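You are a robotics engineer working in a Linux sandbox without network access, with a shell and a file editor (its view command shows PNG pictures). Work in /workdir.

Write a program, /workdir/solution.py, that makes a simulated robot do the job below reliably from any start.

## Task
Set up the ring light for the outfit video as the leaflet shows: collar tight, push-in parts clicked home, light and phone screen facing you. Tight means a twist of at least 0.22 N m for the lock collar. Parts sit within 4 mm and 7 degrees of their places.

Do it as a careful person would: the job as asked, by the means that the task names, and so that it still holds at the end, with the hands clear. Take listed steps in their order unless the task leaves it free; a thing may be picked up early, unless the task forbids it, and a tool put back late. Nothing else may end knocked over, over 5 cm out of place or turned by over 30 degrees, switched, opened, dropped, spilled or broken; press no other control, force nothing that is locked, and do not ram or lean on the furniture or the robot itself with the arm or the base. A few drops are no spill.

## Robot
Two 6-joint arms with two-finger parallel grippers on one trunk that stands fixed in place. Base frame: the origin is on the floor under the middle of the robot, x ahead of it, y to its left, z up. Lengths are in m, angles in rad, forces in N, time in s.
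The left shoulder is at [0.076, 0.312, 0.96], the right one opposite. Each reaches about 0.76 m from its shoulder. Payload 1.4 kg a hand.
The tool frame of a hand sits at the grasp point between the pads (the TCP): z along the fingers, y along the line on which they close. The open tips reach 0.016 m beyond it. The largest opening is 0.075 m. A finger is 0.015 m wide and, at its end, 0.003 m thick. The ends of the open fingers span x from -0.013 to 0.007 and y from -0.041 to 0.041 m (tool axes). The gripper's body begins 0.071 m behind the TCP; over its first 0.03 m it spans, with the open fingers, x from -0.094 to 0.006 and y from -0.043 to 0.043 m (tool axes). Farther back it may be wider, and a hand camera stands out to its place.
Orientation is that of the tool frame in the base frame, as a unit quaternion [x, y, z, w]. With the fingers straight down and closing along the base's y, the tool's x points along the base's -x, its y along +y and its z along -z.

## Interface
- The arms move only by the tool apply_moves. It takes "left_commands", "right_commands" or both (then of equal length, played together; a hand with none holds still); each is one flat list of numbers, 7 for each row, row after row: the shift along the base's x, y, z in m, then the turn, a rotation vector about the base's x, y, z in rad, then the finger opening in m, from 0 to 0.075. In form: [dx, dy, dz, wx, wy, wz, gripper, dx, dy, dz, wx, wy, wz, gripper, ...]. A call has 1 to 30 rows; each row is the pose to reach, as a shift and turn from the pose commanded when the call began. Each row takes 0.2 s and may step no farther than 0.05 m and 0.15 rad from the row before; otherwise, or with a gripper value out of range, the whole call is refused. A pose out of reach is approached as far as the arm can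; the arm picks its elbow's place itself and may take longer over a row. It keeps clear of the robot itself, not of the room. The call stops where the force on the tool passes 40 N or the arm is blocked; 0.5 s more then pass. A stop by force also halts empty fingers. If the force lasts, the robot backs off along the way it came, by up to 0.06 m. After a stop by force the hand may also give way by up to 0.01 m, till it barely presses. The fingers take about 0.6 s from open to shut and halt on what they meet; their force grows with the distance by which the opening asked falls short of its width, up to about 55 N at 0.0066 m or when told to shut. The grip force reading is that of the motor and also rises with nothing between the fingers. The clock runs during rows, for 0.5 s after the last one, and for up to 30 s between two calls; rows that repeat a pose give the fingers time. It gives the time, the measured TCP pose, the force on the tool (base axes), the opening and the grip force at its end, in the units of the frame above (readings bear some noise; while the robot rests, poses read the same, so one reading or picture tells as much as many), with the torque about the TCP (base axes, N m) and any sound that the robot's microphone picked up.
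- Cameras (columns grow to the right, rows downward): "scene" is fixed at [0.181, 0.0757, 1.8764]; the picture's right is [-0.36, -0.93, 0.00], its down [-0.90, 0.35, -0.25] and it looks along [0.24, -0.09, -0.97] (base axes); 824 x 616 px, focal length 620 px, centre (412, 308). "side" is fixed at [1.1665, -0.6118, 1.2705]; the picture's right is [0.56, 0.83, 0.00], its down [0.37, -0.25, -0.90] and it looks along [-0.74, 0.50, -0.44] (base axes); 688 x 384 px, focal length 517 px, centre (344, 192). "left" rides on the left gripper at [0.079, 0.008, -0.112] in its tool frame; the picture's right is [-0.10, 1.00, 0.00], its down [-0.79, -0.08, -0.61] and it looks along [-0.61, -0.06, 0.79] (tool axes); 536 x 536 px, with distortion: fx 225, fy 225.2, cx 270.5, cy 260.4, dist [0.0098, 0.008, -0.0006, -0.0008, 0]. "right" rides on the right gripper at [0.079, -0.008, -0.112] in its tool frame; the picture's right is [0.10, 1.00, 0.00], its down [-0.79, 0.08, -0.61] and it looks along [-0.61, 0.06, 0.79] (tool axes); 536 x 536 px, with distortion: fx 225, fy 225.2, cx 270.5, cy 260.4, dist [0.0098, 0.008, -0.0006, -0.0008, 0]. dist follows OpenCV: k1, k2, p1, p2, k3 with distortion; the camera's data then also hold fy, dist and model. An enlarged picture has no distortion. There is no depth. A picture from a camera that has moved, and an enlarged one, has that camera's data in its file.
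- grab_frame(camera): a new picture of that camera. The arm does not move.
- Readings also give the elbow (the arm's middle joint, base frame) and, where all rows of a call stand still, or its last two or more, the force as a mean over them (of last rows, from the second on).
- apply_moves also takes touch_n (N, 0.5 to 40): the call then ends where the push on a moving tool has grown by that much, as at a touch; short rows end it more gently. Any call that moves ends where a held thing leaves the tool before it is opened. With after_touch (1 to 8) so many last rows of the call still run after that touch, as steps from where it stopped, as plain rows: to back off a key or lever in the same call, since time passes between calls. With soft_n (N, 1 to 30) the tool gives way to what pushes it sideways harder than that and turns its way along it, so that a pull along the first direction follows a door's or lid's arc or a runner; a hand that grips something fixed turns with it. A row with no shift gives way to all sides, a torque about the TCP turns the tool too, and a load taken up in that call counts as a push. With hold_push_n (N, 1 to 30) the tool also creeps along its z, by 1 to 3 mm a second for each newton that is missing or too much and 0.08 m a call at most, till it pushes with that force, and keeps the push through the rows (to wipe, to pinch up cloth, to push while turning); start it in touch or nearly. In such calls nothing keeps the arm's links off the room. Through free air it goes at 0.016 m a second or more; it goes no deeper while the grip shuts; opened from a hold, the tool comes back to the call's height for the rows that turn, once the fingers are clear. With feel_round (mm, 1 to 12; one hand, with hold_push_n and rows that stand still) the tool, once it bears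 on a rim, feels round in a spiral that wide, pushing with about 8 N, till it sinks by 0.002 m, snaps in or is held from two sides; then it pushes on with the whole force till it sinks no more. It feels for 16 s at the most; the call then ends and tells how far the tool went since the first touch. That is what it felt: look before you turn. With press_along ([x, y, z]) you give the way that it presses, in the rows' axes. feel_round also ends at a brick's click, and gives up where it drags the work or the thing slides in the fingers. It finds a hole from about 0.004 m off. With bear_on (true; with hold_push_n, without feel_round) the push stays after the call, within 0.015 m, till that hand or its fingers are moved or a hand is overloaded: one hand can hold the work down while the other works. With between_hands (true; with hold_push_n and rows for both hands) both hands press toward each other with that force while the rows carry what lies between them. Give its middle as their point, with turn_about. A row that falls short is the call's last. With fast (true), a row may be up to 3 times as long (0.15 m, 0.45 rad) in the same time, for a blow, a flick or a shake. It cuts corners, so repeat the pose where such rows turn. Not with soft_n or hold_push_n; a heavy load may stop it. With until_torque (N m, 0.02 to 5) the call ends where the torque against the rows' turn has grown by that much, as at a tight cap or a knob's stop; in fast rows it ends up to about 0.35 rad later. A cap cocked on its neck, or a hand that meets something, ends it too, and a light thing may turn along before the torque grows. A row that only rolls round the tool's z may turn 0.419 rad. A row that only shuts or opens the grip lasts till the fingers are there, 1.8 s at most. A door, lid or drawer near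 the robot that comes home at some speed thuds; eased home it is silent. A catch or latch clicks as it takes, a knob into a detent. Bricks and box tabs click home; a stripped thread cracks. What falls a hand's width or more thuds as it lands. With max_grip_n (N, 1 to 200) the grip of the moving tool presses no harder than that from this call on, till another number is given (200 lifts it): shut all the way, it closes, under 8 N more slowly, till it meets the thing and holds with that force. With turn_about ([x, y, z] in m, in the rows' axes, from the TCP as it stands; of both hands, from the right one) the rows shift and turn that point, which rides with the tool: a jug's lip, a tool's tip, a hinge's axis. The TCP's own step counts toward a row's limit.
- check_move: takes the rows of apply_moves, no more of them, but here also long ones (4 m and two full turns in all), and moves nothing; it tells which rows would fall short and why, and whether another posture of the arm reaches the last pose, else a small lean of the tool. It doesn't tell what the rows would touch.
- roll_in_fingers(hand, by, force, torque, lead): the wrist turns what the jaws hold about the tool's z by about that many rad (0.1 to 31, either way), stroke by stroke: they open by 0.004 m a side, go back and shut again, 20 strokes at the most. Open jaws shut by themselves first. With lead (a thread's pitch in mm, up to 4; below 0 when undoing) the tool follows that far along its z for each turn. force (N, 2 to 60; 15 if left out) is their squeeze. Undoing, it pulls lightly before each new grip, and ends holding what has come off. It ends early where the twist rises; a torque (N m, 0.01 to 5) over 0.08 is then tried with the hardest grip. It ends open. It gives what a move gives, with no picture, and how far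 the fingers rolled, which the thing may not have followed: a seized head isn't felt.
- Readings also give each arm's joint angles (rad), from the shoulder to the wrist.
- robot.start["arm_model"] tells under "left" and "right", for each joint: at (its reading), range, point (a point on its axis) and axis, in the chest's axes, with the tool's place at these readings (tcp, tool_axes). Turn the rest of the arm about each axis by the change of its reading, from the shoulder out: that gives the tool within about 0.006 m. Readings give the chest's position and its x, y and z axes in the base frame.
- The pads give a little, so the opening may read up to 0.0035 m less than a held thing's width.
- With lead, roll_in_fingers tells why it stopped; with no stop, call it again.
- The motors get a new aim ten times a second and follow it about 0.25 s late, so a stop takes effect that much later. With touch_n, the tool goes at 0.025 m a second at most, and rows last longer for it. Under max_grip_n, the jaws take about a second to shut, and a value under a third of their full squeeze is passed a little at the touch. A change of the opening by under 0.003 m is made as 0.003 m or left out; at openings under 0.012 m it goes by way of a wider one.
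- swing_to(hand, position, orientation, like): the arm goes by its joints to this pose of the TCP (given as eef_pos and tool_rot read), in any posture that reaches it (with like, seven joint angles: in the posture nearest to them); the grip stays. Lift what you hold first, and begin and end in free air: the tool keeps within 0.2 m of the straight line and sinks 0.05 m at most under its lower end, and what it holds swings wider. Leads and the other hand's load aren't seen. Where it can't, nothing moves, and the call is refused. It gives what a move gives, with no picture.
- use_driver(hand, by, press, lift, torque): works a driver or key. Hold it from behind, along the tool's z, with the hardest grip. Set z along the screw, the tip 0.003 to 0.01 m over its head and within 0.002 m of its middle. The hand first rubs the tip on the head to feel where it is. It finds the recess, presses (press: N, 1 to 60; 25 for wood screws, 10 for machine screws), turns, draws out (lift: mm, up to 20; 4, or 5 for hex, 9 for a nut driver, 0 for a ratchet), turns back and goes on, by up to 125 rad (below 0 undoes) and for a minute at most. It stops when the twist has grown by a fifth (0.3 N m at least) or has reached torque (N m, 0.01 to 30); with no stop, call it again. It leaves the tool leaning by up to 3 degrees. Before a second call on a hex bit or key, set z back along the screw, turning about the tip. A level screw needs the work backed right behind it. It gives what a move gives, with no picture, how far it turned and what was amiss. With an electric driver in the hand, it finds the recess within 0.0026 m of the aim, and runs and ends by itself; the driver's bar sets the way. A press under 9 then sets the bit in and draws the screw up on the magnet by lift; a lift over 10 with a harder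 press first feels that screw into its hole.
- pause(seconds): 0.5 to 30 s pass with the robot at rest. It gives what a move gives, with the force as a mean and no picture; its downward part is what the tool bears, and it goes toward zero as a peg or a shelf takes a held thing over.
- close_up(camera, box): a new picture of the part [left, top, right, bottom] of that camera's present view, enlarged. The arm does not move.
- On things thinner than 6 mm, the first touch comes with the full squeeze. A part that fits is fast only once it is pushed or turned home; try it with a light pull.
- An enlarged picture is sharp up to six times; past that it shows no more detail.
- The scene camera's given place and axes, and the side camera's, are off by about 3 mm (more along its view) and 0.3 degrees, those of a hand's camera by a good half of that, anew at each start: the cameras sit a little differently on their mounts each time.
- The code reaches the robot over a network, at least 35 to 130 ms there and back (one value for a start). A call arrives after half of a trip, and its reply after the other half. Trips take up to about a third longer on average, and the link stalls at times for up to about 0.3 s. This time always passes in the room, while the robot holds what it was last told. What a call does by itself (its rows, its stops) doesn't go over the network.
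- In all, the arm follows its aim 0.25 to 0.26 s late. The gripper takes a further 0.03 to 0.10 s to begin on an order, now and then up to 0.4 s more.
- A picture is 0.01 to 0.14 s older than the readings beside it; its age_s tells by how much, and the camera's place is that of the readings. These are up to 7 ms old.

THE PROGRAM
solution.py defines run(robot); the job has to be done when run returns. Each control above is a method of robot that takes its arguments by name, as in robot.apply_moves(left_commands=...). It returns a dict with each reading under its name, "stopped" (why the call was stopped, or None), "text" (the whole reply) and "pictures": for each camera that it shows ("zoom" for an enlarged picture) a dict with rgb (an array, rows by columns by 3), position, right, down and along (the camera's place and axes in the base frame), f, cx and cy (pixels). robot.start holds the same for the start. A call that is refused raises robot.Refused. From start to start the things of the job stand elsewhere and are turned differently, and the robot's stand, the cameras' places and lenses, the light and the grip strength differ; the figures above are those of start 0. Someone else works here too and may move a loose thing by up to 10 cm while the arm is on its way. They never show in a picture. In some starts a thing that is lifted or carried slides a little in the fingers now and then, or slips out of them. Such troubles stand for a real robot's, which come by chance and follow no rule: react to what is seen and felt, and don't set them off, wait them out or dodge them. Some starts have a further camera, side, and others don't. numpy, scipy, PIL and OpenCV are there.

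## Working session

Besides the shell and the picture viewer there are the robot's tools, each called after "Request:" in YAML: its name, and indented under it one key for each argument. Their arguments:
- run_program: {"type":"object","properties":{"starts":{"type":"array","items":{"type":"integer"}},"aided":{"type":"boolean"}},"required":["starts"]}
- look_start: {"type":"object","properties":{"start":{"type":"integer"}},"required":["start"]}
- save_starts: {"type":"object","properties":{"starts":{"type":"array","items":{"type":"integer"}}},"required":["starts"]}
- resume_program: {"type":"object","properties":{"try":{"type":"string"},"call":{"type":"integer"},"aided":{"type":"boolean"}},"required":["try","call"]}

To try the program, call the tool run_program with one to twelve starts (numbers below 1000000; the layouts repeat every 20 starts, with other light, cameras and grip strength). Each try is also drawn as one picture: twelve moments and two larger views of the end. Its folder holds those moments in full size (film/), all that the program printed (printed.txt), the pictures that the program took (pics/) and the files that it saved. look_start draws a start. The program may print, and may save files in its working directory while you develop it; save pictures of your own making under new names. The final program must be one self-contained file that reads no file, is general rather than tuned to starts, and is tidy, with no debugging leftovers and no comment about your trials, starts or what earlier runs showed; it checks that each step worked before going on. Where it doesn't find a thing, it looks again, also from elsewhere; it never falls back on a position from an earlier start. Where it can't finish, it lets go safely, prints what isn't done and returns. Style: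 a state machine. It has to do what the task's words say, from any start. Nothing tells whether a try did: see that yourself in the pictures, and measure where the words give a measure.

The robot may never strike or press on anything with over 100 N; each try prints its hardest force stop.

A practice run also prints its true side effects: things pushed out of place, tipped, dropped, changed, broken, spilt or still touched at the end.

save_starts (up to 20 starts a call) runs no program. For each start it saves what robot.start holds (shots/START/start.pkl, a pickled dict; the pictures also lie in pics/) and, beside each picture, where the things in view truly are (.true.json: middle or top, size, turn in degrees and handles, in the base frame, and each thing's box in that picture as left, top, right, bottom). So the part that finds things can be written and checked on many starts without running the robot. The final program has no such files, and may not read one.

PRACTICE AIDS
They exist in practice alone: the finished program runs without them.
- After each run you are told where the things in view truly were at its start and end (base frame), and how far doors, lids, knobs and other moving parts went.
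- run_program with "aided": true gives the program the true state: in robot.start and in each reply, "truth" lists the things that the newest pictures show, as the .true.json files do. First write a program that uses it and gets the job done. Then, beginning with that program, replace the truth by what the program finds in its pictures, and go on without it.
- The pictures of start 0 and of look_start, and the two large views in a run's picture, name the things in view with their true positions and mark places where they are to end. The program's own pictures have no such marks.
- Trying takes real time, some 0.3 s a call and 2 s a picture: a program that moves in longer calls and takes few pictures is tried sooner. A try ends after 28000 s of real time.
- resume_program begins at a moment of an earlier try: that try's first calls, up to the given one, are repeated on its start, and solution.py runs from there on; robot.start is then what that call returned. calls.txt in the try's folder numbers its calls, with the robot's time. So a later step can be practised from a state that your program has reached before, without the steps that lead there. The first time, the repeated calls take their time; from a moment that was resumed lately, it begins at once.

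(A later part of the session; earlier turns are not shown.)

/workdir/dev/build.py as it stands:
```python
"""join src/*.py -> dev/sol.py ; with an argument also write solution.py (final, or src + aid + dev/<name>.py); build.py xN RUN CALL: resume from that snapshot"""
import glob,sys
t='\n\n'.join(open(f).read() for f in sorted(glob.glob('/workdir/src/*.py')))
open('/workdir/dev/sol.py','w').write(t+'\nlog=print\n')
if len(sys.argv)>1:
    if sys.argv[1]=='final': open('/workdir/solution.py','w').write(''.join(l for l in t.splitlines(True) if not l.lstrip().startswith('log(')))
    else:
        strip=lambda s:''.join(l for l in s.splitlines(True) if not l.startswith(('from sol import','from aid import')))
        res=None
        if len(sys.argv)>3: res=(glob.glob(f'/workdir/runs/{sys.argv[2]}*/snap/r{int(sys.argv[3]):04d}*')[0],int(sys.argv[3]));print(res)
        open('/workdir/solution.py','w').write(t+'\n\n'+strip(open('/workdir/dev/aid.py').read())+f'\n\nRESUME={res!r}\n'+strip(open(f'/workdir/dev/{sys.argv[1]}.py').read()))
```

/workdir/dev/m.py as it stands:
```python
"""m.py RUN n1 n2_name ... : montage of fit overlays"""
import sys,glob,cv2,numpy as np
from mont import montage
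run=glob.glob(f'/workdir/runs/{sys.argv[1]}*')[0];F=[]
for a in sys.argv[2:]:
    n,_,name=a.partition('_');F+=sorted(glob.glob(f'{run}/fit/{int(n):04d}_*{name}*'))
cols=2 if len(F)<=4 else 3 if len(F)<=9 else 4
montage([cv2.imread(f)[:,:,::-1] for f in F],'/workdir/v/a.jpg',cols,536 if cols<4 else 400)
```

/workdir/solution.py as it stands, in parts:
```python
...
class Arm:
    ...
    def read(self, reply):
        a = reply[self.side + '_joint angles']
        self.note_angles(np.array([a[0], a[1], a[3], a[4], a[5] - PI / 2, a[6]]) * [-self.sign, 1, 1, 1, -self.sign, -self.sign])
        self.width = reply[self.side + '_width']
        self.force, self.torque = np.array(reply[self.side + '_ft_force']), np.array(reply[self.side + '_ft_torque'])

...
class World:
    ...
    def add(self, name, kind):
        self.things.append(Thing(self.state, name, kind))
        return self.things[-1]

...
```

```bash
cd /workdir/dev; for d in /workdir/runs/046_* /workdir/runs/047_*; do echo "== ${d##*/} $(awk '/STATE fetch ring/{f=1} /STATE fetch phone/{f=0} f&&/PLAN|HEIGHT|SEATED|SETBACK|PRESSED|DOUBT/{sub(/cpu.*/,""); sub(/ring light /,""); printf "%s | ", $0}' $d/log.txt | sed 's/  */ /g' | cut -c1-520)"; done; sed -n 140,254p ../src/e_scene.py
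```

```text
== 046_start80 #679 PLAN 1/3:l51>51 w 0.030622971551394308 | #698 DOUBT 1.582873259832745 | #712 HEIGHT [ 1.29 2.92 0.33 9.27 -8.61 7.56] | #719 SEATED True False [ -1.07 46.21 111.28] tilt 1.1 | #719 PLAN 3/5:r21>21 w 0.029256937206060884 | #735 PRESSED True | #736 SEATED True True [ -3.11 45.12 106.9 ] tilt 2.7 | 
== 046_start82 #768 PLAN 1/2:l45>45 w 0.029256937206060884 | #786 DOUBT 2.6665486667064373 | #796 HEIGHT [ 1.76 1.14 -2.12 3.61 -8.6 22.78] | #803 SEATED True False [ -0.61 46.04 109.76] tilt 1.2 | #803 PLAN 3/6:r35>35 w 0.029256937206060884 | #821 PRESSED True | #822 SEATED True True [ -3.52 46.31 109.28] tilt 1.9 | 
== 046_start83 #695 PLAN 1/2:l45>45 w 0.029256937206060884 | #710 DOUBT 2.5321009598640667 | #720 HEIGHT [ 1.46 0.45 -2.27 13.71 -1.72 -3.59] | #727 SEATED True False [ -1.73 45.71 109.83] tilt 1.1 | #727 PLAN 3/5:r21>21 w 0.029256937206060884 | #745 PRESSED True | #746 SEATED True True [ -0.8 45.67 105.88] tilt 0.8 | 
== 046_start86 #630 PLAN 1/3:r59>59 w 0.030622971551394308 | #648 DOUBT 2.4726721141828127 | #660 HEIGHT [ 1.94 1.9 -0.83 13.63 3.78 -5.79] | #667 SEATED True False [ -0.77 46.57 110.66] tilt 0.7 | #667 PLAN 3/5:r20>20 w 0.029256937206060884 | #683 PRESSED True | #684 SEATED True True [ 1.13 46.63 105.65] tilt 0.3 | 
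== 046_start87 #746 PLAN 1/2:l40>41 w 0.029256937206060884 | #764 DOUBT 2.232827499291166 | #772 HEIGHT [ 1.07 0.3 -0.84 4.82 -1.56 -12. ] | #779 SEATED True False [ -0.24 46.49 110.65] tilt 1.0 | #779 PLAN 3/7:r37>37 w 0.029256937206060884 | #796 PRESSED True | #797 SEATED True True [ -1.63 46.51 108.54] tilt 1.5 | 
== 046_start88 #612 PLAN 1/2:l37>37 w 0.029256937206060884 | #633 DOUBT 2.1097189212607703 | #642 HEIGHT [ 1.39 -0.73 -0.86 2.11 3.08 8.34] | #650 SEATED True False [ -0.71 46.39 109.88] tilt 0.8 | #650 PLAN 3/6:l36>36 w 0.029256937206060884 | #664 PRESSED True | #665 SEATED True True [ 0.72 46.35 109.18] tilt 0.6 | 
== 046_start89 #861 PLAN 1/2:l47>46 w 0.029256937206060884 | #878 DOUBT 2.4956853668132792 | #890 HEIGHT [ 1.47 -2.59 -0.14 -14.33 -5.18 1.49] | #897 SEATED True False [ 2.12 46.11 110.96] tilt 1.1 | #897 PLAN 2/5:r19>19 w 0.029256937206060884 | #912 PRESSED True | #913 SEATED True True [ 1.42 45.13 106.49] tilt 0.7 | 
== 046_start90 #583 PLAN 1/2:l45>45 w 0.029256937206060884 | #601 DOUBT 2.4311403443794566 | #614 HEIGHT [ 1.56 -1.85 0.7 -10.32 0.76 3.43] | #621 SEATED True False [ 1.05 46.35 111.04] tilt 0.8 | #621 PLAN 3/6:r36>36 w 0.029256937206060884 | #636 PRESSED True | #637 SEATED True True [ -1.52 46.15 109.01] tilt 0.6 | 
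== 046_start91 #727 PLAN 1/2:l41>40 w 0.029256937206060884 | #743 DOUBT 2.330380874285142 | #751 HEIGHT [ 1.12 -6.01 -0.21 -25.04 -18.65 -8.51] | #756 DOUBT 2.0573831864116925 | #764 HEIGHT [ 1. -6.4 0.12 -29.1 -25.61 -28.74] | #770 DOUBT 1.955731049522947 | #780 HEIGHT [ -0.02 1.35 16.59 0.17 -17.19 -6.71] | #784 HEIGHT [ 0.26 0.81 15.79 -2.79 -21.67 -6.39] | #792 SEATED False False [ -0.84 45.16 127.23] tilt 1.3 | #792 SETBACK the is not in its seat in ['inspect'] | #863 SETBACK no camera finds the in ['search'] | #903 SETBACK 
== 046_start93 #631 PLAN 1/2:l37>37 w 0.029256937206060884 | #647 DOUBT 1.9932786389916382 | #656 HEIGHT [ 0.6 -0.8 -0.91 2.09 -3.52 -8.62] | #663 SEATED True True [ 0.53 46.18 108.99] tilt 0.3 | 
== 046_start96 #613 PLAN 1/2:l36>37 w 0.029256937206060884 | #629 DOUBT 2.010832414589944 | #639 HEIGHT [ 1.2 2.57 -0.32 14.45 -2.8 -9.18] | #647 SEATED True False [ -1.1 46.7 111.16] tilt 1.4 | #647 PLAN 3/5:r20>20 w 0.029256937206060884 | #666 PRESSED True | #667 SEATED True True [ 0.82 45.49 106.31] tilt 0.5 | 
== 046_start97 #764 PLAN 1/3:l55>55 w 0.030622971551394308 | #782 DOUBT 2.031220351799007 | #792 HEIGHT [ 1.41 1.02 1.17 17.84 -6.3 7.12] | #799 SEATED True False [ -2.34 46.13 111.7 ] tilt 1.2 | #799 PLAN 3/6:r36>36 w 0.029256937206060884 | #815 PRESSED True | #816 SEATED True True [ -5.01 46.16 109.9 ] tilt 2.1 | 
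== 047_start100 #640 PLAN 1/3:l50>51 w 0.030622971551394308 | #653 DOUBT 1.501952970800732 | #666 HEIGHT [-3.47 3.68 16.61 21.6 21.91 87.94] | #674 DOUBT 1.5241465816364081 | #686 HEIGHT [ 1.13 -1.58 0.44 -13.28 -0.07 11.38] | #693 SEATED True False [ 1.8 46.26 111.64] tilt 1.1 | #693 PLAN 3/6:r36>36 w 0.029256937206060884 | #709 PRESSED True | #710 SEATED True True [ -0.05 46.55 108.99] tilt 0.6 | 
== 047_start101 #758 PLAN 1/3:l52>52 w 0.029256937206060884 | #774 DOUBT 2.772379428157477 | #786 HEIGHT [ -0.03 -3.54 0.55 -20.8 6.99 -2.01] | #793 SEATED True False [ 2.92 45.78 110.72] tilt 1.7 | #793 PLAN 2/5:r19>19 w 0.029256937206060884 | #812 PRESSED True | #813 SEATED True True [ 3.38 46.04 106.19] tilt 1.3 | 
== 047_start104 #698 PLAN 1/2:l39>40 w 0.029256937206060884 | #715 DOUBT 2.1640045557598646 | #729 HEIGHT [ 1.59 1.61 0.61 8.69 -9.15 3.15] | #736 SEATED True True [ -0.76 46.28 110.49] tilt 0.9 | 
== 047_start105 #662 PLAN 2/3:l64>65 w 0.03065063509461097 | #678 DOUBT 1.8148594600043748 | #693 HEIGHT [ 1.89 -4.16 1.06 -14.47 -10.96 -5.18] | #703 SEATED True False [ 6.29 47.07 110.92] tilt 0.9 | #703 SETBACK the is not in its seat in ['inspect'] | #710 PLAN 1/2:r36>36 w 0.029256937206060884 | #724 DOUBT 1.7703090834951536 | #737 HEIGHT [ 1.72 -0.59 -0.71 -0.59 -5.85 9.01] | #745 SEATED True False [ 1.08 46.71 110.38] tilt 0.6 | #745 PLAN 3/6:r36>36 w 0.029256937206060884 | #762 PRESSED True | #763 SEATED True True [ -2.03 46
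== 047_start108 #690 PLAN 1/3:l51>51 w 0.030622971551394308 | #705 DOUBT 1.4954160723757592 | #722 SEATED True True [ -0.26 46.78 108.83] tilt 0.5 | 
== 047_start109 #713 PLAN 1/2:l46>46 w 0.029256937206060884 | #730 DOUBT 2.3526670653914072 | #742 HEIGHT [ 0.89 -3.69 -0.73 -17.08 -3.72 -2.96] | #749 SEATED True False [ 2.97 46.16 111.06] tilt 1.0 | #749 PLAN 2/5:r19>19 w 0.029256937206060884 | #764 PRESSED True | #765 SEATED True True [ 4.51 44.31 106.98] tilt 2.1 | 
== 047_start111 #682 PLAN 1/2:l40>40 w 0.029256937206060884 | #699 DOUBT 2.214542947055481 | #713 HEIGHT [ 0.78 -1.66 0.02 -12.6 -3.6 -12.87] | #720 SEATED True False [ 2.15 46.18 111.58] tilt 1.2 | #720 PLAN 3/6:r33>33 w 0.029256937206060884 | #738 PRESSED True | #739 SEATED True True [ 1.44 45.97 109.04] tilt 1.5 | 
== 047_start112 #664 PLAN 1/3:l55>54 w 0.030622971551394308 | #677 DOUBT 2.1287223882054365 | #689 HEIGHT [ 1.14 -2.21 0.47 -17.35 0.92 17.43] | #696 SEATED True False [ 1.91 46.43 111.36] tilt 1.4 | #696 PLAN 3/5:r19>19 w 0.029256937206060884 | #711 PRESSED True | #712 SEATED True True [ 3.6 45.32 106.5 ] tilt 2.1 | 
== 047_start114 #667 PLAN 1/2:l40>40 w 0.029256937206060884 | #681 DOUBT 2.194053302383759 | #693 HEIGHT [ 0.7 -3.67 -0.78 -25.04 -5.88 12.09] | #700 SEATED True False [ 2.19 46.05 109.89] tilt 1.7 | #700 PLAN 3/6:r24>24 w 0.030622971551394308 | #717 PRESSED True | #718 SEATED True True [ 5.06 48.18 106.88] tilt 3.5 | 
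== 047_start115 #568 PLAN 2/3:l51>52 w 0.029256937206060884 | #588 SETBACK the left arm cannot reach there in ['insert', 'insert', 'line_up', 'line', 'straight'] | #595 PLAN none w | #595 PLAN none w | #595 SETBACK no grip reaches the in ['carry_on', 'put_away', 'leg'] | #599 PLAN none w | #599 PLAN none w | #599 SETBACK no grip reaches the in ['carry_on', 'put_away', 'leg'] | #603 PLAN none w | #603 PLAN none w | #603 SETBACK no grip reaches the in ['carry_on', 'put_away', 'leg'] | #607 PLAN none w | #607 PLAN none w | #607 SETBA
== 047_start118 #595 PLAN 1/3:l54>54 w 0.030622971551394308 | #612 DOUBT 2.072530371727875 | #624 HEIGHT [ 1.22 -2.44 0.39 -20.15 -7.38 2.89] | #631 SEATED True False [ 2.79 46.02 111.33] tilt 1.2 | #631 PLAN 2/5:r19>19 w 0.029256937206060884 | #649 PRESSED True | #650 SEATED True True [ 2.66 45.45 106.14] tilt 2.1 | 
== 047_start119 #787 PLAN 2/3:l53>54 w 0.030622971551394308 | #802 DOUBT 2.0691881641361087 | #813 HEIGHT [ 0.79 -1.09 0.21 -11.11 -2.77 8.76] | #820 SEATED True False [ 2.42 45.94 111.57] tilt 1.0 | #820 PLAN 2/5:r19>19 w 0.029256937206060884 | #839 PRESSED True | #840 SEATED True True [ 0.81 45.1 106.76] tilt 0.4 | 
        clouds = [apply(thing.pose(), thing.shape.cloud) for thing in self.things
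                  if (thing.known or thing.lingers) and thing not in without and not (arm and thing.carrier() is arm)]
        if arm:
            other = self.other(arm)
            clouds += [apply(T, hulls.cloud) for hulls, T in other.body(other.links(), OPEN)]
        return np.concatenate(clouds + self.fixtures).astype('f4')

    def floor_gap(self, pieces):
        corners = np.concatenate([apply(T, hulls.corners) for hulls, T in pieces])
        return (corners[:, 2] - self.floor(corners)).min()

    def gap(self, pieces, cloud, enough=.02):
        """Clearance of convex pieces from the cloud and from the floor."""
        return min(self.floor_gap(pieces), *(hulls.gap(T, cloud, enough) for hulls, T in pieces))

    def arm_gap(self, arm, q, cloud, opening=None, enough=.02):
        links = arm.true_links(q)
        pieces = arm.body(links, max(arm.opening, arm.width) if opening is None else opening)
        pieces += [(thing.shape.hulls, links[-1] @ inv(arm.pose()) @ thing.pose())
                   for thing in self.things if thing.carrier() is arm]
        return self.gap(pieces, cloud, enough)

    def snag_costs(self, tools):
        """The cost of tool poses that are much like those at which a step has gone wrong."""
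        return sum(5 * np.exp(((tools[..., :3, :3] * T[:3, :3]).sum((-1, -2)) - 3) / .15) * (norm(tools[..., :3, 3] - T[:3, 3]) < .1)
                   for T in self.snags)

    def route(self, arm, goal, opening):
        """A way through joint space that keeps clear of everything."""
        if goal[2] < .3 or (np.minimum(goal - LOWEST, HIGHEST - goal) < 0).any():
            raise Setback(f'the {arm.side} arm cannot reach there')
        cloud, start = self.obstacles(arm), arm.q
        ends = [self.arm_gap(arm, q, cloud, opening) for q in (start, goal)]

        def span(a, b):
            return abs(a - b) @ [.5, .5, .4, .25, .17, .12]

        def dense(vias):
            stops = [start, *vias, goal]
            legs = [np.linspace(a, b, int(span(a, b) / .03) + 2)[1:] for a, b in zip(stops, stops[1:])]
            return np.concatenate([[start], *legs])

        def clear(path):
            tips = arm.tool(path)[:, :3, 3]
            needed = np.minimum(ends[0] + .2 * norm(tips - tips[0]), ends[1] + .2 * norm(tips - tips[-1])).clip(None, .022)
            return all(self.arm_gap(arm, path[k], cloud, opening) > needed[k] - .004 for k in self.random.permutation(len(path)))

        def escapes(q):
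            tool = arm.true_links(q)[-1]
            lifts = arm.solve(np.r_[raised(tool, np.array([.05, .1, .16])), [backed(tool, .06)]])
            tucked = [q + share * (arm.home - q) * [0, 1, 1, 1, 0, 0] for share in (.3, .6, 1)]
            leaned = [q + [0, -angle, angle / 2, 0, 0, 0] for angle in (.3, .6)]
            return [[via] for via in [*lifts, *tucked, *leaned] if np.isfinite(strain(via))] + [[]]

        ways = [a + b for a in escapes(start) for b in escapes(goal)]
        ways.sort(key=lambda vias: len(dense(vias)))
        strays = (start + goal + arm.home) / 3 + self.random.normal(size=(150, 6)) * .45
        ways += [[*self.pick(escapes(start)), via, *self.pick(escapes(goal))] for via in strays[np.isfinite(strain(strays))]]
        for vias in ways:
            path = dense(vias)
            if clear(path):
                return path
        raise NoWay(f'the {arm.side} arm finds no clear way')

    def pick(self, choices):
        return choices[self.random.integers(len(choices))]

    def travel(self, arm, goal, opening=None, pace=.036):
        """Move an arm to joint readings through free air."""
        widest = max(arm.opening, arm.width, opening or 0)
        stopped = arm.follow(arm.paced(self.route(arm, goal, widest), pace), opening)
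        if stopped:
            raise Setback(f'the {arm.side} arm was stopped: {stopped}')

    def stow(self):
        """Choose for each arm a resting posture that hides little of the table from the scene camera, and go there."""
        table = np.stack(np.meshgrid(np.arange(.27, .6, .03), np.arange(-.7, .6, .03), TABLE_HEIGHT), -1).reshape(-1, 3)
        for arm in self.arms:
            def hidden(q):
                pieces = arm.body(arm.true_links(q), OPEN)
                return np.any([hulls.hides(T, self.scene.pose()[:3, 3], table) for hulls, T in pieces], 0).sum()

            postures = [arm.home + [swing * arm.sign, -lean, lean, 0, 0, 0] for swing, lean in ((0, 0), (.2, .1), (.4, .2), (.6, .3))]
            arm.home = min(postures, key=hidden)
            self.park(arm)

    def park(self, arm):
        if not arm.parked():
            self.travel(arm, arm.home)

    def visit(self, point, distance, liking=None):
        """Bring the camera of the nearer arm, or else of the other, to where it sees the point. Returns that arm."""
        for arm in sorted(self.arms, key=lambda arm: norm(arm.shoulder - point)):
            self.park(self.other(arm))
            q = self.vantage(arm, point, distance, liking)
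            if q is not None:
                self.travel(arm, q)
                return arm
        return None

    def vantage(self, arm, point, distance, liking=None):
        """Joint readings from which the arm's camera has a clear view of the point."""
        bearing, dip, lean, far = (grid.ravel() for grid in np.meshgrid(
            np.radians(np.arange(-180, 180, 15)), np.radians([20, 32, 45, 58, 70]), [.1, .35], distance * np.array([1, 1.3, 1.7])))
        ways = np.c_[np.cos(bearing) * np.cos(dip), np.sin(bearing) * np.cos(dip), -np.sin(dip)]
        tools = shift(point - ways * far[:, None]) @ turn(2, bearing) @ turn(1, PI / 2 + dip + lean) @ shift(-arm.mount[:3, 3])
        q = arm.solve(tools)
        costs = .3 * strain(q) + 2 * (far / distance - 1) + .1 * abs(q - arm.q).sum(1) + (liking(ways, q) if liking else 0)
        cloud, other = self.obstacles(arm), self.other(arm)
        screens = [(thing.shape, thing.pose()) for thing in self.things if thing.known] + other.body(other.links(), other.width)
        for k in np.argsort(costs)[:np.isfinite(costs).sum()]:
            eye, near = point - ways[k] * far[k], [point - ways[k] * .035]
            if self.arm_gap(arm, q[k], cloud, enough=.04) > .035 and not any(s.hides(T, eye, np.array(near))[0] for s, T in screens):
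                return q[k]
        return None
```

```bash
cd /workdir/dev; ./py m.py 047_start100 653_ring 655_ring 657_ring 658_ring 666_ring 676_ring
```

```text
(no output)
```

View /workdir/v/a.jpg

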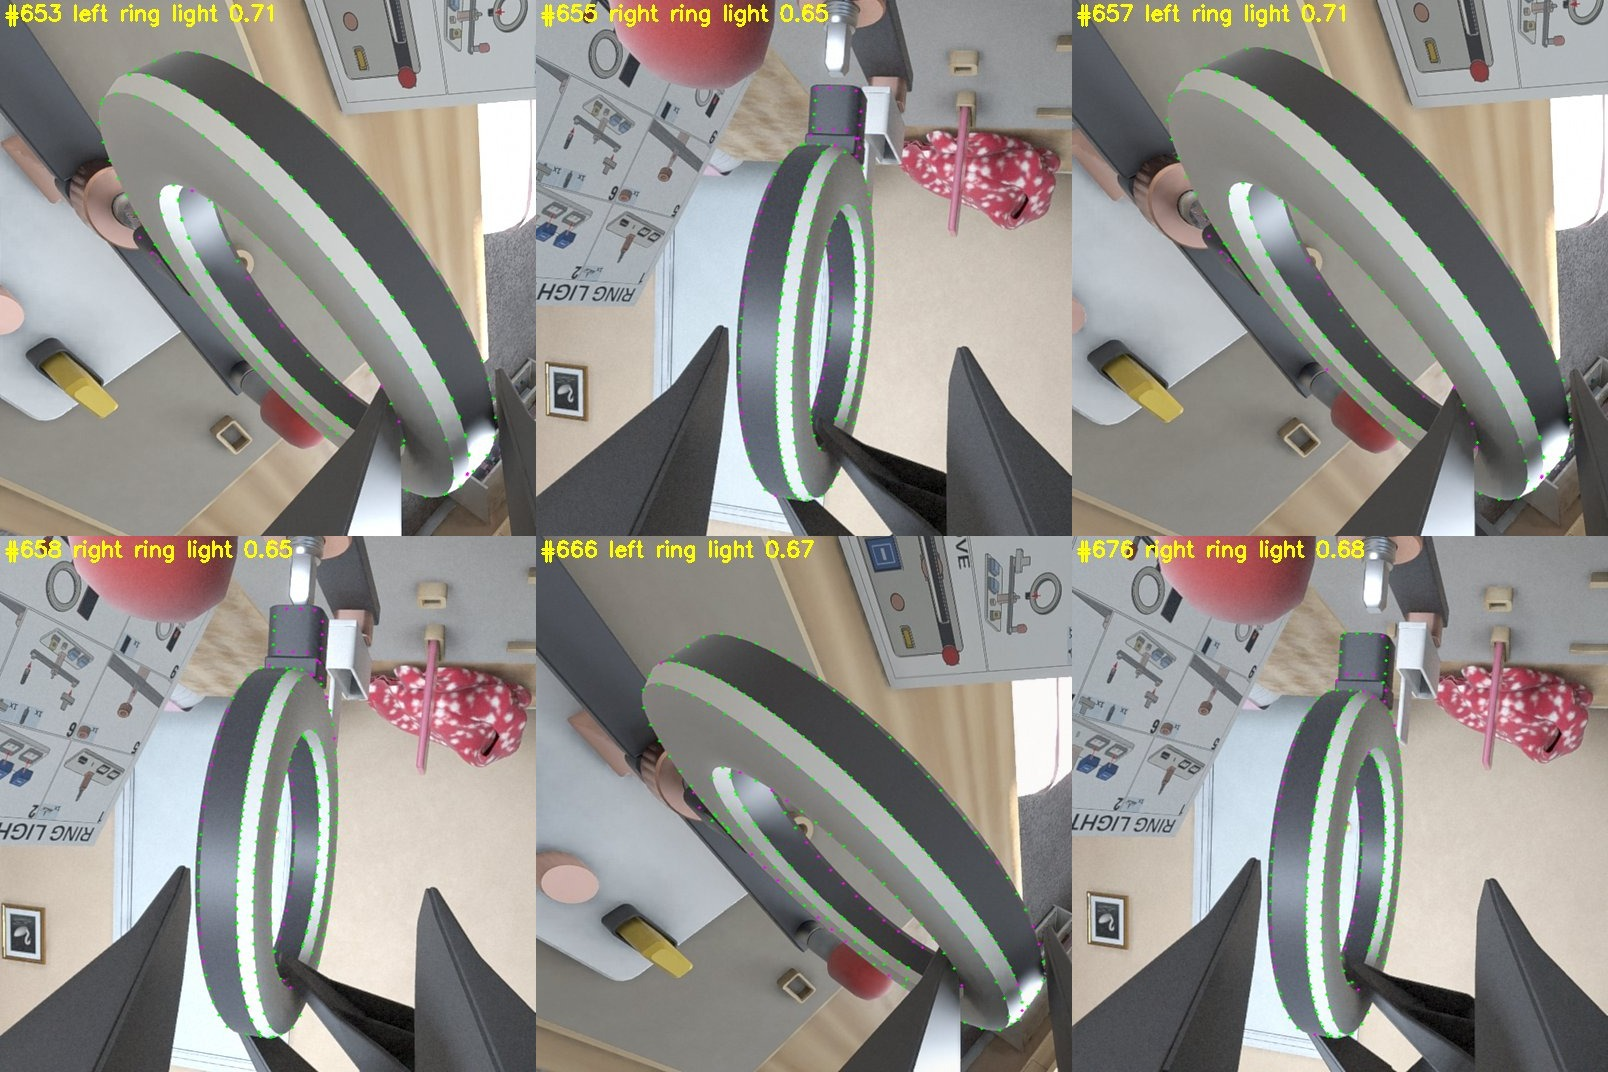

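```bash
cd /workdir/dev; python build.py x9 047_start105 784; cat stop.txt; tail -22 ../solution.py | head -3
```

```text
('/workdir/runs/047_start105/snap/r0784_carry_on.pkl', 784)
11 6 400
    for t in T.values(): w.look(w.scene,t)
    return w,T
```

Request:
resume_program:
  try: "047_start105"
  call: 784

```text
start 105: the program ran to its end; ended at 1411 s after 65 calls; force stops 0; side effects: none; picture: runs/049_start105/film.png
truly, at the start (base frame, m): light stand base middle [0.585, -0.148, 0.793], turned -90.0 degrees; shutter remote middle [0.581, -0.307, 0.755], turned 82.0 degrees; crossbar middle [0.382, 0.054, 0.742], turned -91.0 degrees; phone middle [0.525, 0.197, 0.8], turned -90.0 degrees; battery pack middle [0.455, -0.293, 0.742], turned -123.0 degrees; battery pack middle [0.565, -0.528, 0.742], turned -173.0 degrees; dimmer knob middle [0.467, -0.505, 0.738], turned -50.0 degrees; lock collar middle [0.564, -0.391, 0.737], turned 167.0 degrees; ring light middle [0.645, 0.152, 0.82], turned -90.0 degrees; phone cradle middle [0.525, 0.067, 0.768], turned -90.0 degrees; microphone middle [0.516, -0.31, 0.74], turned -165.0 degrees; microphone windshield middle [0.634, -0.513, 0.747], turned 108.0 degrees; floral shorts middle [0.509, 0.419, 0.754], its own corners (two of the hem, then the upper outer ends) [[0.499, 0.373, 0.721], [0.628, 0.382, 0.721], [0.628, 0.486, 0.725], [0.479, 0.512, 0.722]], the middle of its top edge [0.585, 0.439, 0.721], 18% lying open; beige felt board middle [0.545, -0.148, 0.731], turned -90.0 degrees
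truly, at the end (base frame, m): light stand base middle [0.507, -0.159, 0.793], turned -92.0 degrees; shutter remote middle [0.469, -0.256, 0.771], turned -92.0 degrees; crossbar middle [0.551, -0.161, 0.817], turned -91.0 degrees; phone middle [0.553, -0.025, 0.905], turned -90.0 degrees; battery pack middle [0.472, -0.134, 0.759], turned -92.0 degrees; battery pack middle [0.474, -0.066, 0.759], turned -92.0 degrees; dimmer knob middle [0.47, -0.2, 0.755], turned 22.0 degrees; lock collar middle [0.552, -0.16, 0.824], turned -160.0 degrees; ring light middle [0.552, -0.16, 0.932], turned -91.0 degrees; phone cradle middle [0.553, -0.026, 0.855], turned -90.0 degrees; microphone middle [0.55, -0.296, 0.855], turned -56.0 degrees; microphone windshield middle [0.55, -0.296, 0.885], turned 132.0 degrees; beige felt board middle [0.539, -0.149, 0.731], turned -90.0 degrees; leaflet middle [0.829, -0.191, 0.853], turned -88.0 degrees
```

```bash
cd /workdir; grep -v settle runs/049_start105/log.txt | cut -c1-170
```

```text
#784 STATE carry_on phone t 1302.2 wall 0
#784 PLAN phone none w  cpu0.0
#785   scene board ok  q0.72 s0 n673 moved [ 2.7  1.7 -0.2] 0.4deg cpu0.2
#786   scene board ok  q0.59 s3 n671 moved [0.3 0.4 1.6] 0.1deg cpu0.1
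#787   scene board ok  q0.62 s1 n663 moved [-0.1  0.2  0.9] 0.1deg cpu0.1
#787 PLAN phone 0/0:l25>42 w 0.0675 cpu0.0
#788   move left 24 travel line_up at [542. 192. 880.] short [-2.1 -0.9  2.7] 0.6deg F [ 0. -0.  0.] w67.5
#789   left board ok  q0.46 s4 n534 moved [2.4 1.4 3.5] 0.8deg cpu0.2
#789   left phone ok  q0.68 s6 n504 moved [ 3.2  1.8 -2.9] 2.0deg cpu0.2
#790   move left 5 line line_up at [534. 191. 868.] short [1.6 0.3 0.7] 0.2deg F [ 4. -1. -2.] w67.5
#791   left board BAD q0.43 s2 n456 moved [-1.   1.1  1.3] 0.2deg cpu0.2
#791   left phone ok  q0.68 s1 n648 moved [ 0.6 -0.3 -0. ] 1.2deg cpu0.3
#792   left board ok  q0.45 s1 n499 moved [-2.2 -0.7 -1.4] 0.3deg cpu0.2
#792   left board ok  q0.45 s0 n499 moved [-0.3  0.   0. ] 0.1deg cpu0.1
#792 DOUBT 0.514413261600185
#793   move right 28 travel watcher at [449.  76. 863.] short [ 0.6 -0.7 -0.9] 0.8deg F [-0.  0.  2.] w67.9
#794   right board BAD q0.28 s1 n562 moved [ 0.6 -2.   0.4] 0.3deg cpu0.1
#794   right phone ok  q0.71 s2 n548 moved [-2.9 -2.5 -2.4] 1.3deg cpu0.1
#795   move left 4 line line_up at [536. 191. 860.] short [ 2.2 -0.7  1.7] 0.1deg F [-2.  0. -2.] w67.5
#796   left board ok  q0.44 s4 n407 moved [ 1.1 -1.3  3. ] 0.4deg cpu0.2
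#796   left phone ok  q0.68 s5 n649 moved [ 2.1 -0.1  0.3] 1.1deg cpu0.3
#797   right board BAD q0.25 s7 n485 moved [-1.3  1.3  0.3] 0.6deg cpu0.1
#797   right phone ok  q0.73 s2 n516 moved [ 1.  -3.7  2.9] 1.1deg cpu0.2
#798   move right 28 travel park at [ 128. -486. 1102.] short [ 0.5  0.6 -0.9] 1.0deg F [ 0. -2.  1.] w67.9
#801   move left 8 line insert at [538. 194. 852.] short [ -1.9  -0.1 -10.9] 0.7deg F [-3. -0.  5.] w67.5
#803   move left 4 push insert at [537. 194. 839.] short [1.1 0.3 1.6] 0.6deg F [ 1. -0. 10.] w67.5 push [-0. -0. -7.]
#805   left board BAD q0.43 s3 n469 moved [ 1.9  0.6 -0.5] 0.1deg cpu0.2
#805   left phone ok  q0.70 s19 n415 moved [-1.2  3.7 -2.6] 1.5deg cpu0.2
#806   left board ok  q0.42 s1 n467 moved [ 0.8 -0.4  0.7] 0.1deg cpu0.2
#806   left board BAD q0.42 s0 n471 moved [0.2 0.1 0.2] 0.1deg cpu0.1
#806 HEIGHT [-0.9   2.99 -0.48  8.31 19.71  6.15]
#809   move left 8 line let_go at [503. 191. 886.] short [-1.8 -0.3 -0.9] 0.2deg F [ 4.  0. -0.] w74.9
#811 STATE fetch phone t 1339.8 wall 62
#811 PLAN phone 5/11:l69>68 w 0.07 cpu0.1
#812   move left 7 travel grip at [463. 194. 861.] short [ 2.  -0.2  3.7] 0.7deg F [ 1. -0.  2.] w74.9
#813   left phone ok  q0.73 s1 n525 moved [ 1.2 -3.1 -1. ] 2.0deg cpu0.1
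#814   move left 5 line grip at [495. 190. 851.] short [1.5 0.3 0.2] 0.2deg F [-3.  1.  1.] w74.9
#815   left phone ok  q0.71 s1 n520 moved [-0.1  2.  -1. ] 1.0deg cpu0.0
#816   move left 5 line grip at [517. 192. 842.] short [1.1 0.2 1.8] 0.4deg F [-2. -0.  1.] w74.9
#819   move left 6 line take at [521. 190. 881.] short [-2.2  1.7 -2.1] 0.7deg F [-0.  0. -4.] w69.6
#820   left phone ok  q0.66 s0 n644 moved [ 0.1 -0.3 -1.8] 0.5deg cpu0.3
#820 STATE insert phone t 1350.0 wall 74
#821   move left 20 travel line_up at [ 534.  -30. 1000.] short [-0.1 -2.9  3.1] 0.9deg F [-5.  4. -3.] w69.6
#822   left cradle BAD moved [0. 0. 0.] 0.0deg cpu0.0
#822   left phone ok  q0.65 s0 n642 moved [0.1 0.1 0.1] 0.1deg cpu0.3
#823   left cradle BAD moved [0. 0. 0.] 0.0deg cpu0.0
#823   left crossbar BAD moved [0. 0. 0.] 0.0deg cpu0.0
#824   move right 28 travel watcher at [ 485. -199. 1084.] short [ 1.5 -0.5  2.7] 0.7deg F [-5.  2. -2.] w67.9
#825   right cradle ok  q0.65 s2 n303 moved [-4.7  4.  -0.5] 2.1deg cpu0.1
#825   right phone ok  q0.67 s5 n421 moved [ 0.6 -1.2  1.7] 2.1deg cpu0.2
#826   move right 28 travel park at [ 131. -487. 1104.] short [-1.7  1.  -2.3] 0.4deg F [ 1. -2.  1.] w67.9
#827   move left 6 line line_up at [546. -33. 985.] short [ 0.6  1.  -1.4] 0.7deg F [-5.  4. -3.] w69.6
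#830   left cradle BAD moved [0. 0. 0.] 0.0deg cpu0.0
#830   left phone ok  q0.67 s0 n641 moved [-0.2 -0.  -0.1] 0.2deg cpu0.3
#831   left cradle BAD moved [0. 0. 0.] 0.0deg cpu0.0
#831   left crossbar BAD moved [0. 0. 0.] 0.0deg cpu0.0
#832   move right 24 travel watcher at [ 458. -180. 1065.] short [ 0.9 -1.1  5.3] 0.6deg F [-3.  1. -0.] w67.9
#833   right cradle ok  q0.59 s1 n306 moved [-0.6  0.9 -1.2] 0.5deg cpu0.2
#833   right phone ok  q0.72 s2 n420 moved [-0.9 -0.9 -0.5] 0.9deg cpu0.1
#834   move right 28 travel park at [ 130. -484. 1108.] short [-0.6 -2.5 -7.4] 0.7deg F [-0.  0. -2.] w67.9
#834 DOUBT 2.2362757679918404
#835   move right 28 travel watcher at [ 482. -295.  985.] short [-3.3  3.7  3.1] 0.6deg F [-2.  1.  1.] w67.9
#836   right cradle ok  q0.56 s0 n205 moved [ 0.4 -1.6 -0. ] 0.2deg cpu0.1
#836   right phone ok  q0.67 s0 n328 moved [ 0.1 -0.3  0.3] 0.2deg cpu0.2
#837   move left 4 line line_up at [552. -33. 977.] short [0.3 0.2 0.5] 0.1deg F [-3.  2. -2.] w69.6
#838   left cradle BAD moved [0. 0. 0.] 0.0deg cpu0.0
#838   left phone ok  q0.66 s0 n642 moved [-0.1 -0.  -0.1] 0.1deg cpu0.3
#839   right cradle ok  q0.59 s0 n223 moved [-0.5 -0.2  0.2] 0.3deg cpu0.1
#839   right phone ok  q0.60 s1 n203 moved [-0.1  0.2 -1.1] 0.5deg cpu0.1
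#840   move right 28 travel park at [ 127. -485. 1102.] short [ 2.6 -1.5 -0.2] 0.3deg F [-0. -1.  0.] w67.9
#841   move left 11 line insert at [553. -30. 960.] short [-0.2 -2.3 -8.3] 0.8deg F [0. 1. 1.] w69.6
#843   move left 4 push insert at [553. -30. 945.] short [0.5 0.3 5.9] 1.2deg F [ 0. -2.  8.] w69.6 push [-0. -0. -7.]
#845   left cradle ok  q0.67 s1 n228 moved [ 0.6  2.2 -0.7] 0.8deg cpu0.2
#845   left phone ok  q0.70 s4 n471 moved [-0.3  0.   2.9] 0.9deg cpu0.1
#845 HEIGHT [ 0.97  0.9   2.93 -6.77  1.17  8.9 ]
#848   move left 8 line let_go at [502. -35. 970.] short [-1.2  1.4  0.7] 0.1deg F [ 3. -3. -1.] w74.9
#848 STATE inspect phone t 1411.0 wall 174
#849   left cradle ok  q0.70 s1 n334 moved [ 1.1 -0.  -0.9] 0.4deg cpu0.0
#849   left phone ok  q0.73 s5 n493 moved [-2.9 -1.7  0.5] 1.2deg cpu0.1
#849 SEATED phone True False [-0.22 -0.84 20.9 ] tilt 0.8
#849 END wall 175
```

View /workdir/runs/049_start105/film.png

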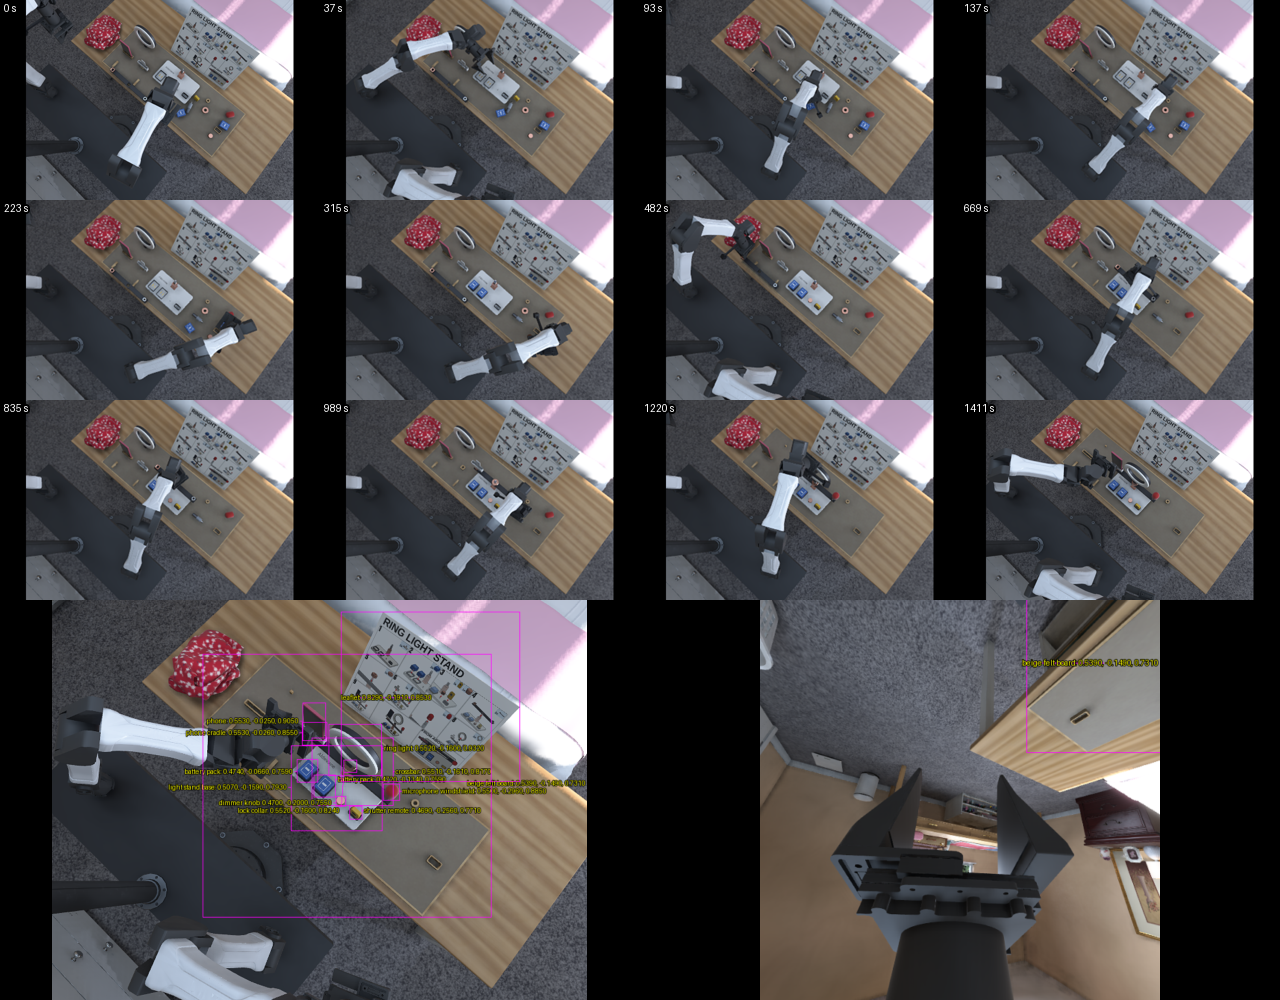

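```bash
cd /workdir/dev; cat build.py; python build.py final; cd ..; python -m py_compile solution.py && echo compiled; wc solution.py; grep -n "log(\|STATE_HOOK\|traceback\|open(\|pickle\|truth\|/workdir" solution.py; sed -n 1,40p solution.py; python -m pyflakes solution.py 2>&1 | head; grep -n "#" solution.py | grep -v "# ---" | cut -c1-170
```

```text
"""join src/*.py -> dev/sol.py ; with an argument also write solution.py (final, or src + aid + dev/<name>.py); build.py xN RUN CALL: resume from that snapshot"""
import glob,sys
t='\n\n'.join(open(f).read() for f in sorted(glob.glob('/workdir/src/*.py')))
open('/workdir/dev/sol.py','w').write(t+'\nlog=print\n')
if len(sys.argv)>1:
    if sys.argv[1]=='final': open('/workdir/solution.py','w').write(''.join(l for l in t.splitlines(True) if not l.lstrip().startswith('log(')))
    else:
        strip=lambda s:''.join(l for l in s.splitlines(True) if not l.startswith(('from sol import','from aid import')))
        res=None
        if len(sys.argv)>3: res=(glob.glob(f'/workdir/runs/{sys.argv[2]}*/snap/r{int(sys.argv[3]):04d}*')[0],int(sys.argv[3]));print(res)
        open('/workdir/solution.py','w').write(t+'\n\n'+strip(open('/workdir/dev/aid.py').read())+f'\n\nRESUME={res!r}\n'+strip(open(f'/workdir/dev/{sys.argv[1]}.py').read()))
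compiled
  2815  16908 139014 solution.py
729:            small = cv2.resize(np.log(self.soft), None, fx=1 / shrink, fy=1 / shrink, interpolation=cv2.INTER_AREA)
1601:    red, green, blue = np.moveaxis(np.log(rgb), -1, 0)
"""Assemble the ring light stand as its leaflet shows.

Every part has a small solid model. Its edges are fitted to the camera pictures, and one Kalman filter turns the fits
into the places of the parts and the errors of the arms and cameras. A planner picks grips (setting a part down and
taking it anew where one grip will not do), the soft joints are driven with their friction and stiffness allowed for,
and a state machine goes through the leaflet, checking each step before the next.
"""
import contextlib
import itertools
from dataclasses import dataclass
from functools import cached_property, lru_cache

import cv2
import numpy as np
from scipy.spatial import ConvexHull
from scipy.spatial.transform import Rotation

cv2.setNumThreads(1)

PI = np.pi
MM = 1e-3
UP = np.array([0., 0., 1.])
ORIGIN = np.zeros(3)


class Setback(Exception):
    """A step did not work out; the state machine looks again and retries."""


class NoWay(Setback):
    """An arm has no clear way to where it should go, and has not moved."""


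# ---------------------------------------------------------------------------------------------------------------------
# Poses (4 x 4 matrices, or stacks of them) and twists (shift, then rotation vector)

def norm(v):
    return np.linalg.norm(v, axis=-1)


python3.13: No module named pyflakes
35:# Poses (4 x 4 matrices, or stacks of them) and twists (shift, then rotation vector)
118:# Arm kinematics
176:# Solid models (sizes in mm where they are given, in m once built)
361:# The robot's own body
385:# The parts. Each has its origin under its middle and its front toward -y, as it stands in the finished stand.
548:# What is known: one Kalman filter over the arms' errors, the cameras' mounts and the things' poses
687:# Pictures: fitting a model's edges
895:# One arm: its readings, its true pose, and rows that allow for its soft, sticky joints
1118:# The work place: looking at it, and keeping clear of it
1374:# Choosing grips
1582:# Finding things: colour tells where to look, the fit of the model's edges tells what is there and how it lies
1592:# Tones against the felt's (log of red over green, of blue over green, of brightness): mean and spread
1866:# Handling one part
2206:# The base is too heavy to lift, so it is slid and turned by its post. Its places are (x, y, yaw) on the board.
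2468:# Screwing the collar down, stroke by stroke
2557:# The job, as a state machine: each state does its piece of work and returns the next state
```

```bash
cd /workdir; cat > /tmp/u.py <<'EOF'
import ast,re,collections
src=open('/workdir/solution.py').read();t=ast.parse(src)
names=collections.Counter(re.findall(r'[A-Za-z_]\w*',src))
defs=set()
for n in ast.walk(t):
    if isinstance(n,(ast.FunctionDef,ast.ClassDef)): defs.add(n.name)
for n in t.body:
    if isinstance(n,ast.Assign):
        for x in n.targets:
            for y in ast.walk(x):
                if isinstance(y,ast.Name): defs.add(y.id)
    if isinstance(n,(ast.Import,ast.ImportFrom)):
        for a in n.names: defs.add(a.asname or a.name)
print('unused',[d for d in defs if names[d]<2 and not d.startswith('__')])
# locals assigned and never read
for f in ast.walk(t):
    if isinstance(f,ast.FunctionDef):
        st={n.id for n in ast.walk(f) if isinstance(n,ast.Name) and isinstance(n.ctx,ast.Store)}
        ld={n.id for n in ast.walk(f) if isinstance(n,ast.Name) and isinstance(n.ctx,ast.Load)}
        u=[s for s in st-ld if s!='_']
        if u: print(f.name,u)
print('longest line',max(map(len,src.splitlines())))
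EOF
python /tmp/u.py; mkdir -p /tmp/final_050; cp solution.py /tmp/final_050/; cp -r src /tmp/final_050/; md5sum solution.py
```

```text
unused []
longest line 141
81d674ce807813d7d81eefd09cfde82b  solution.py
```

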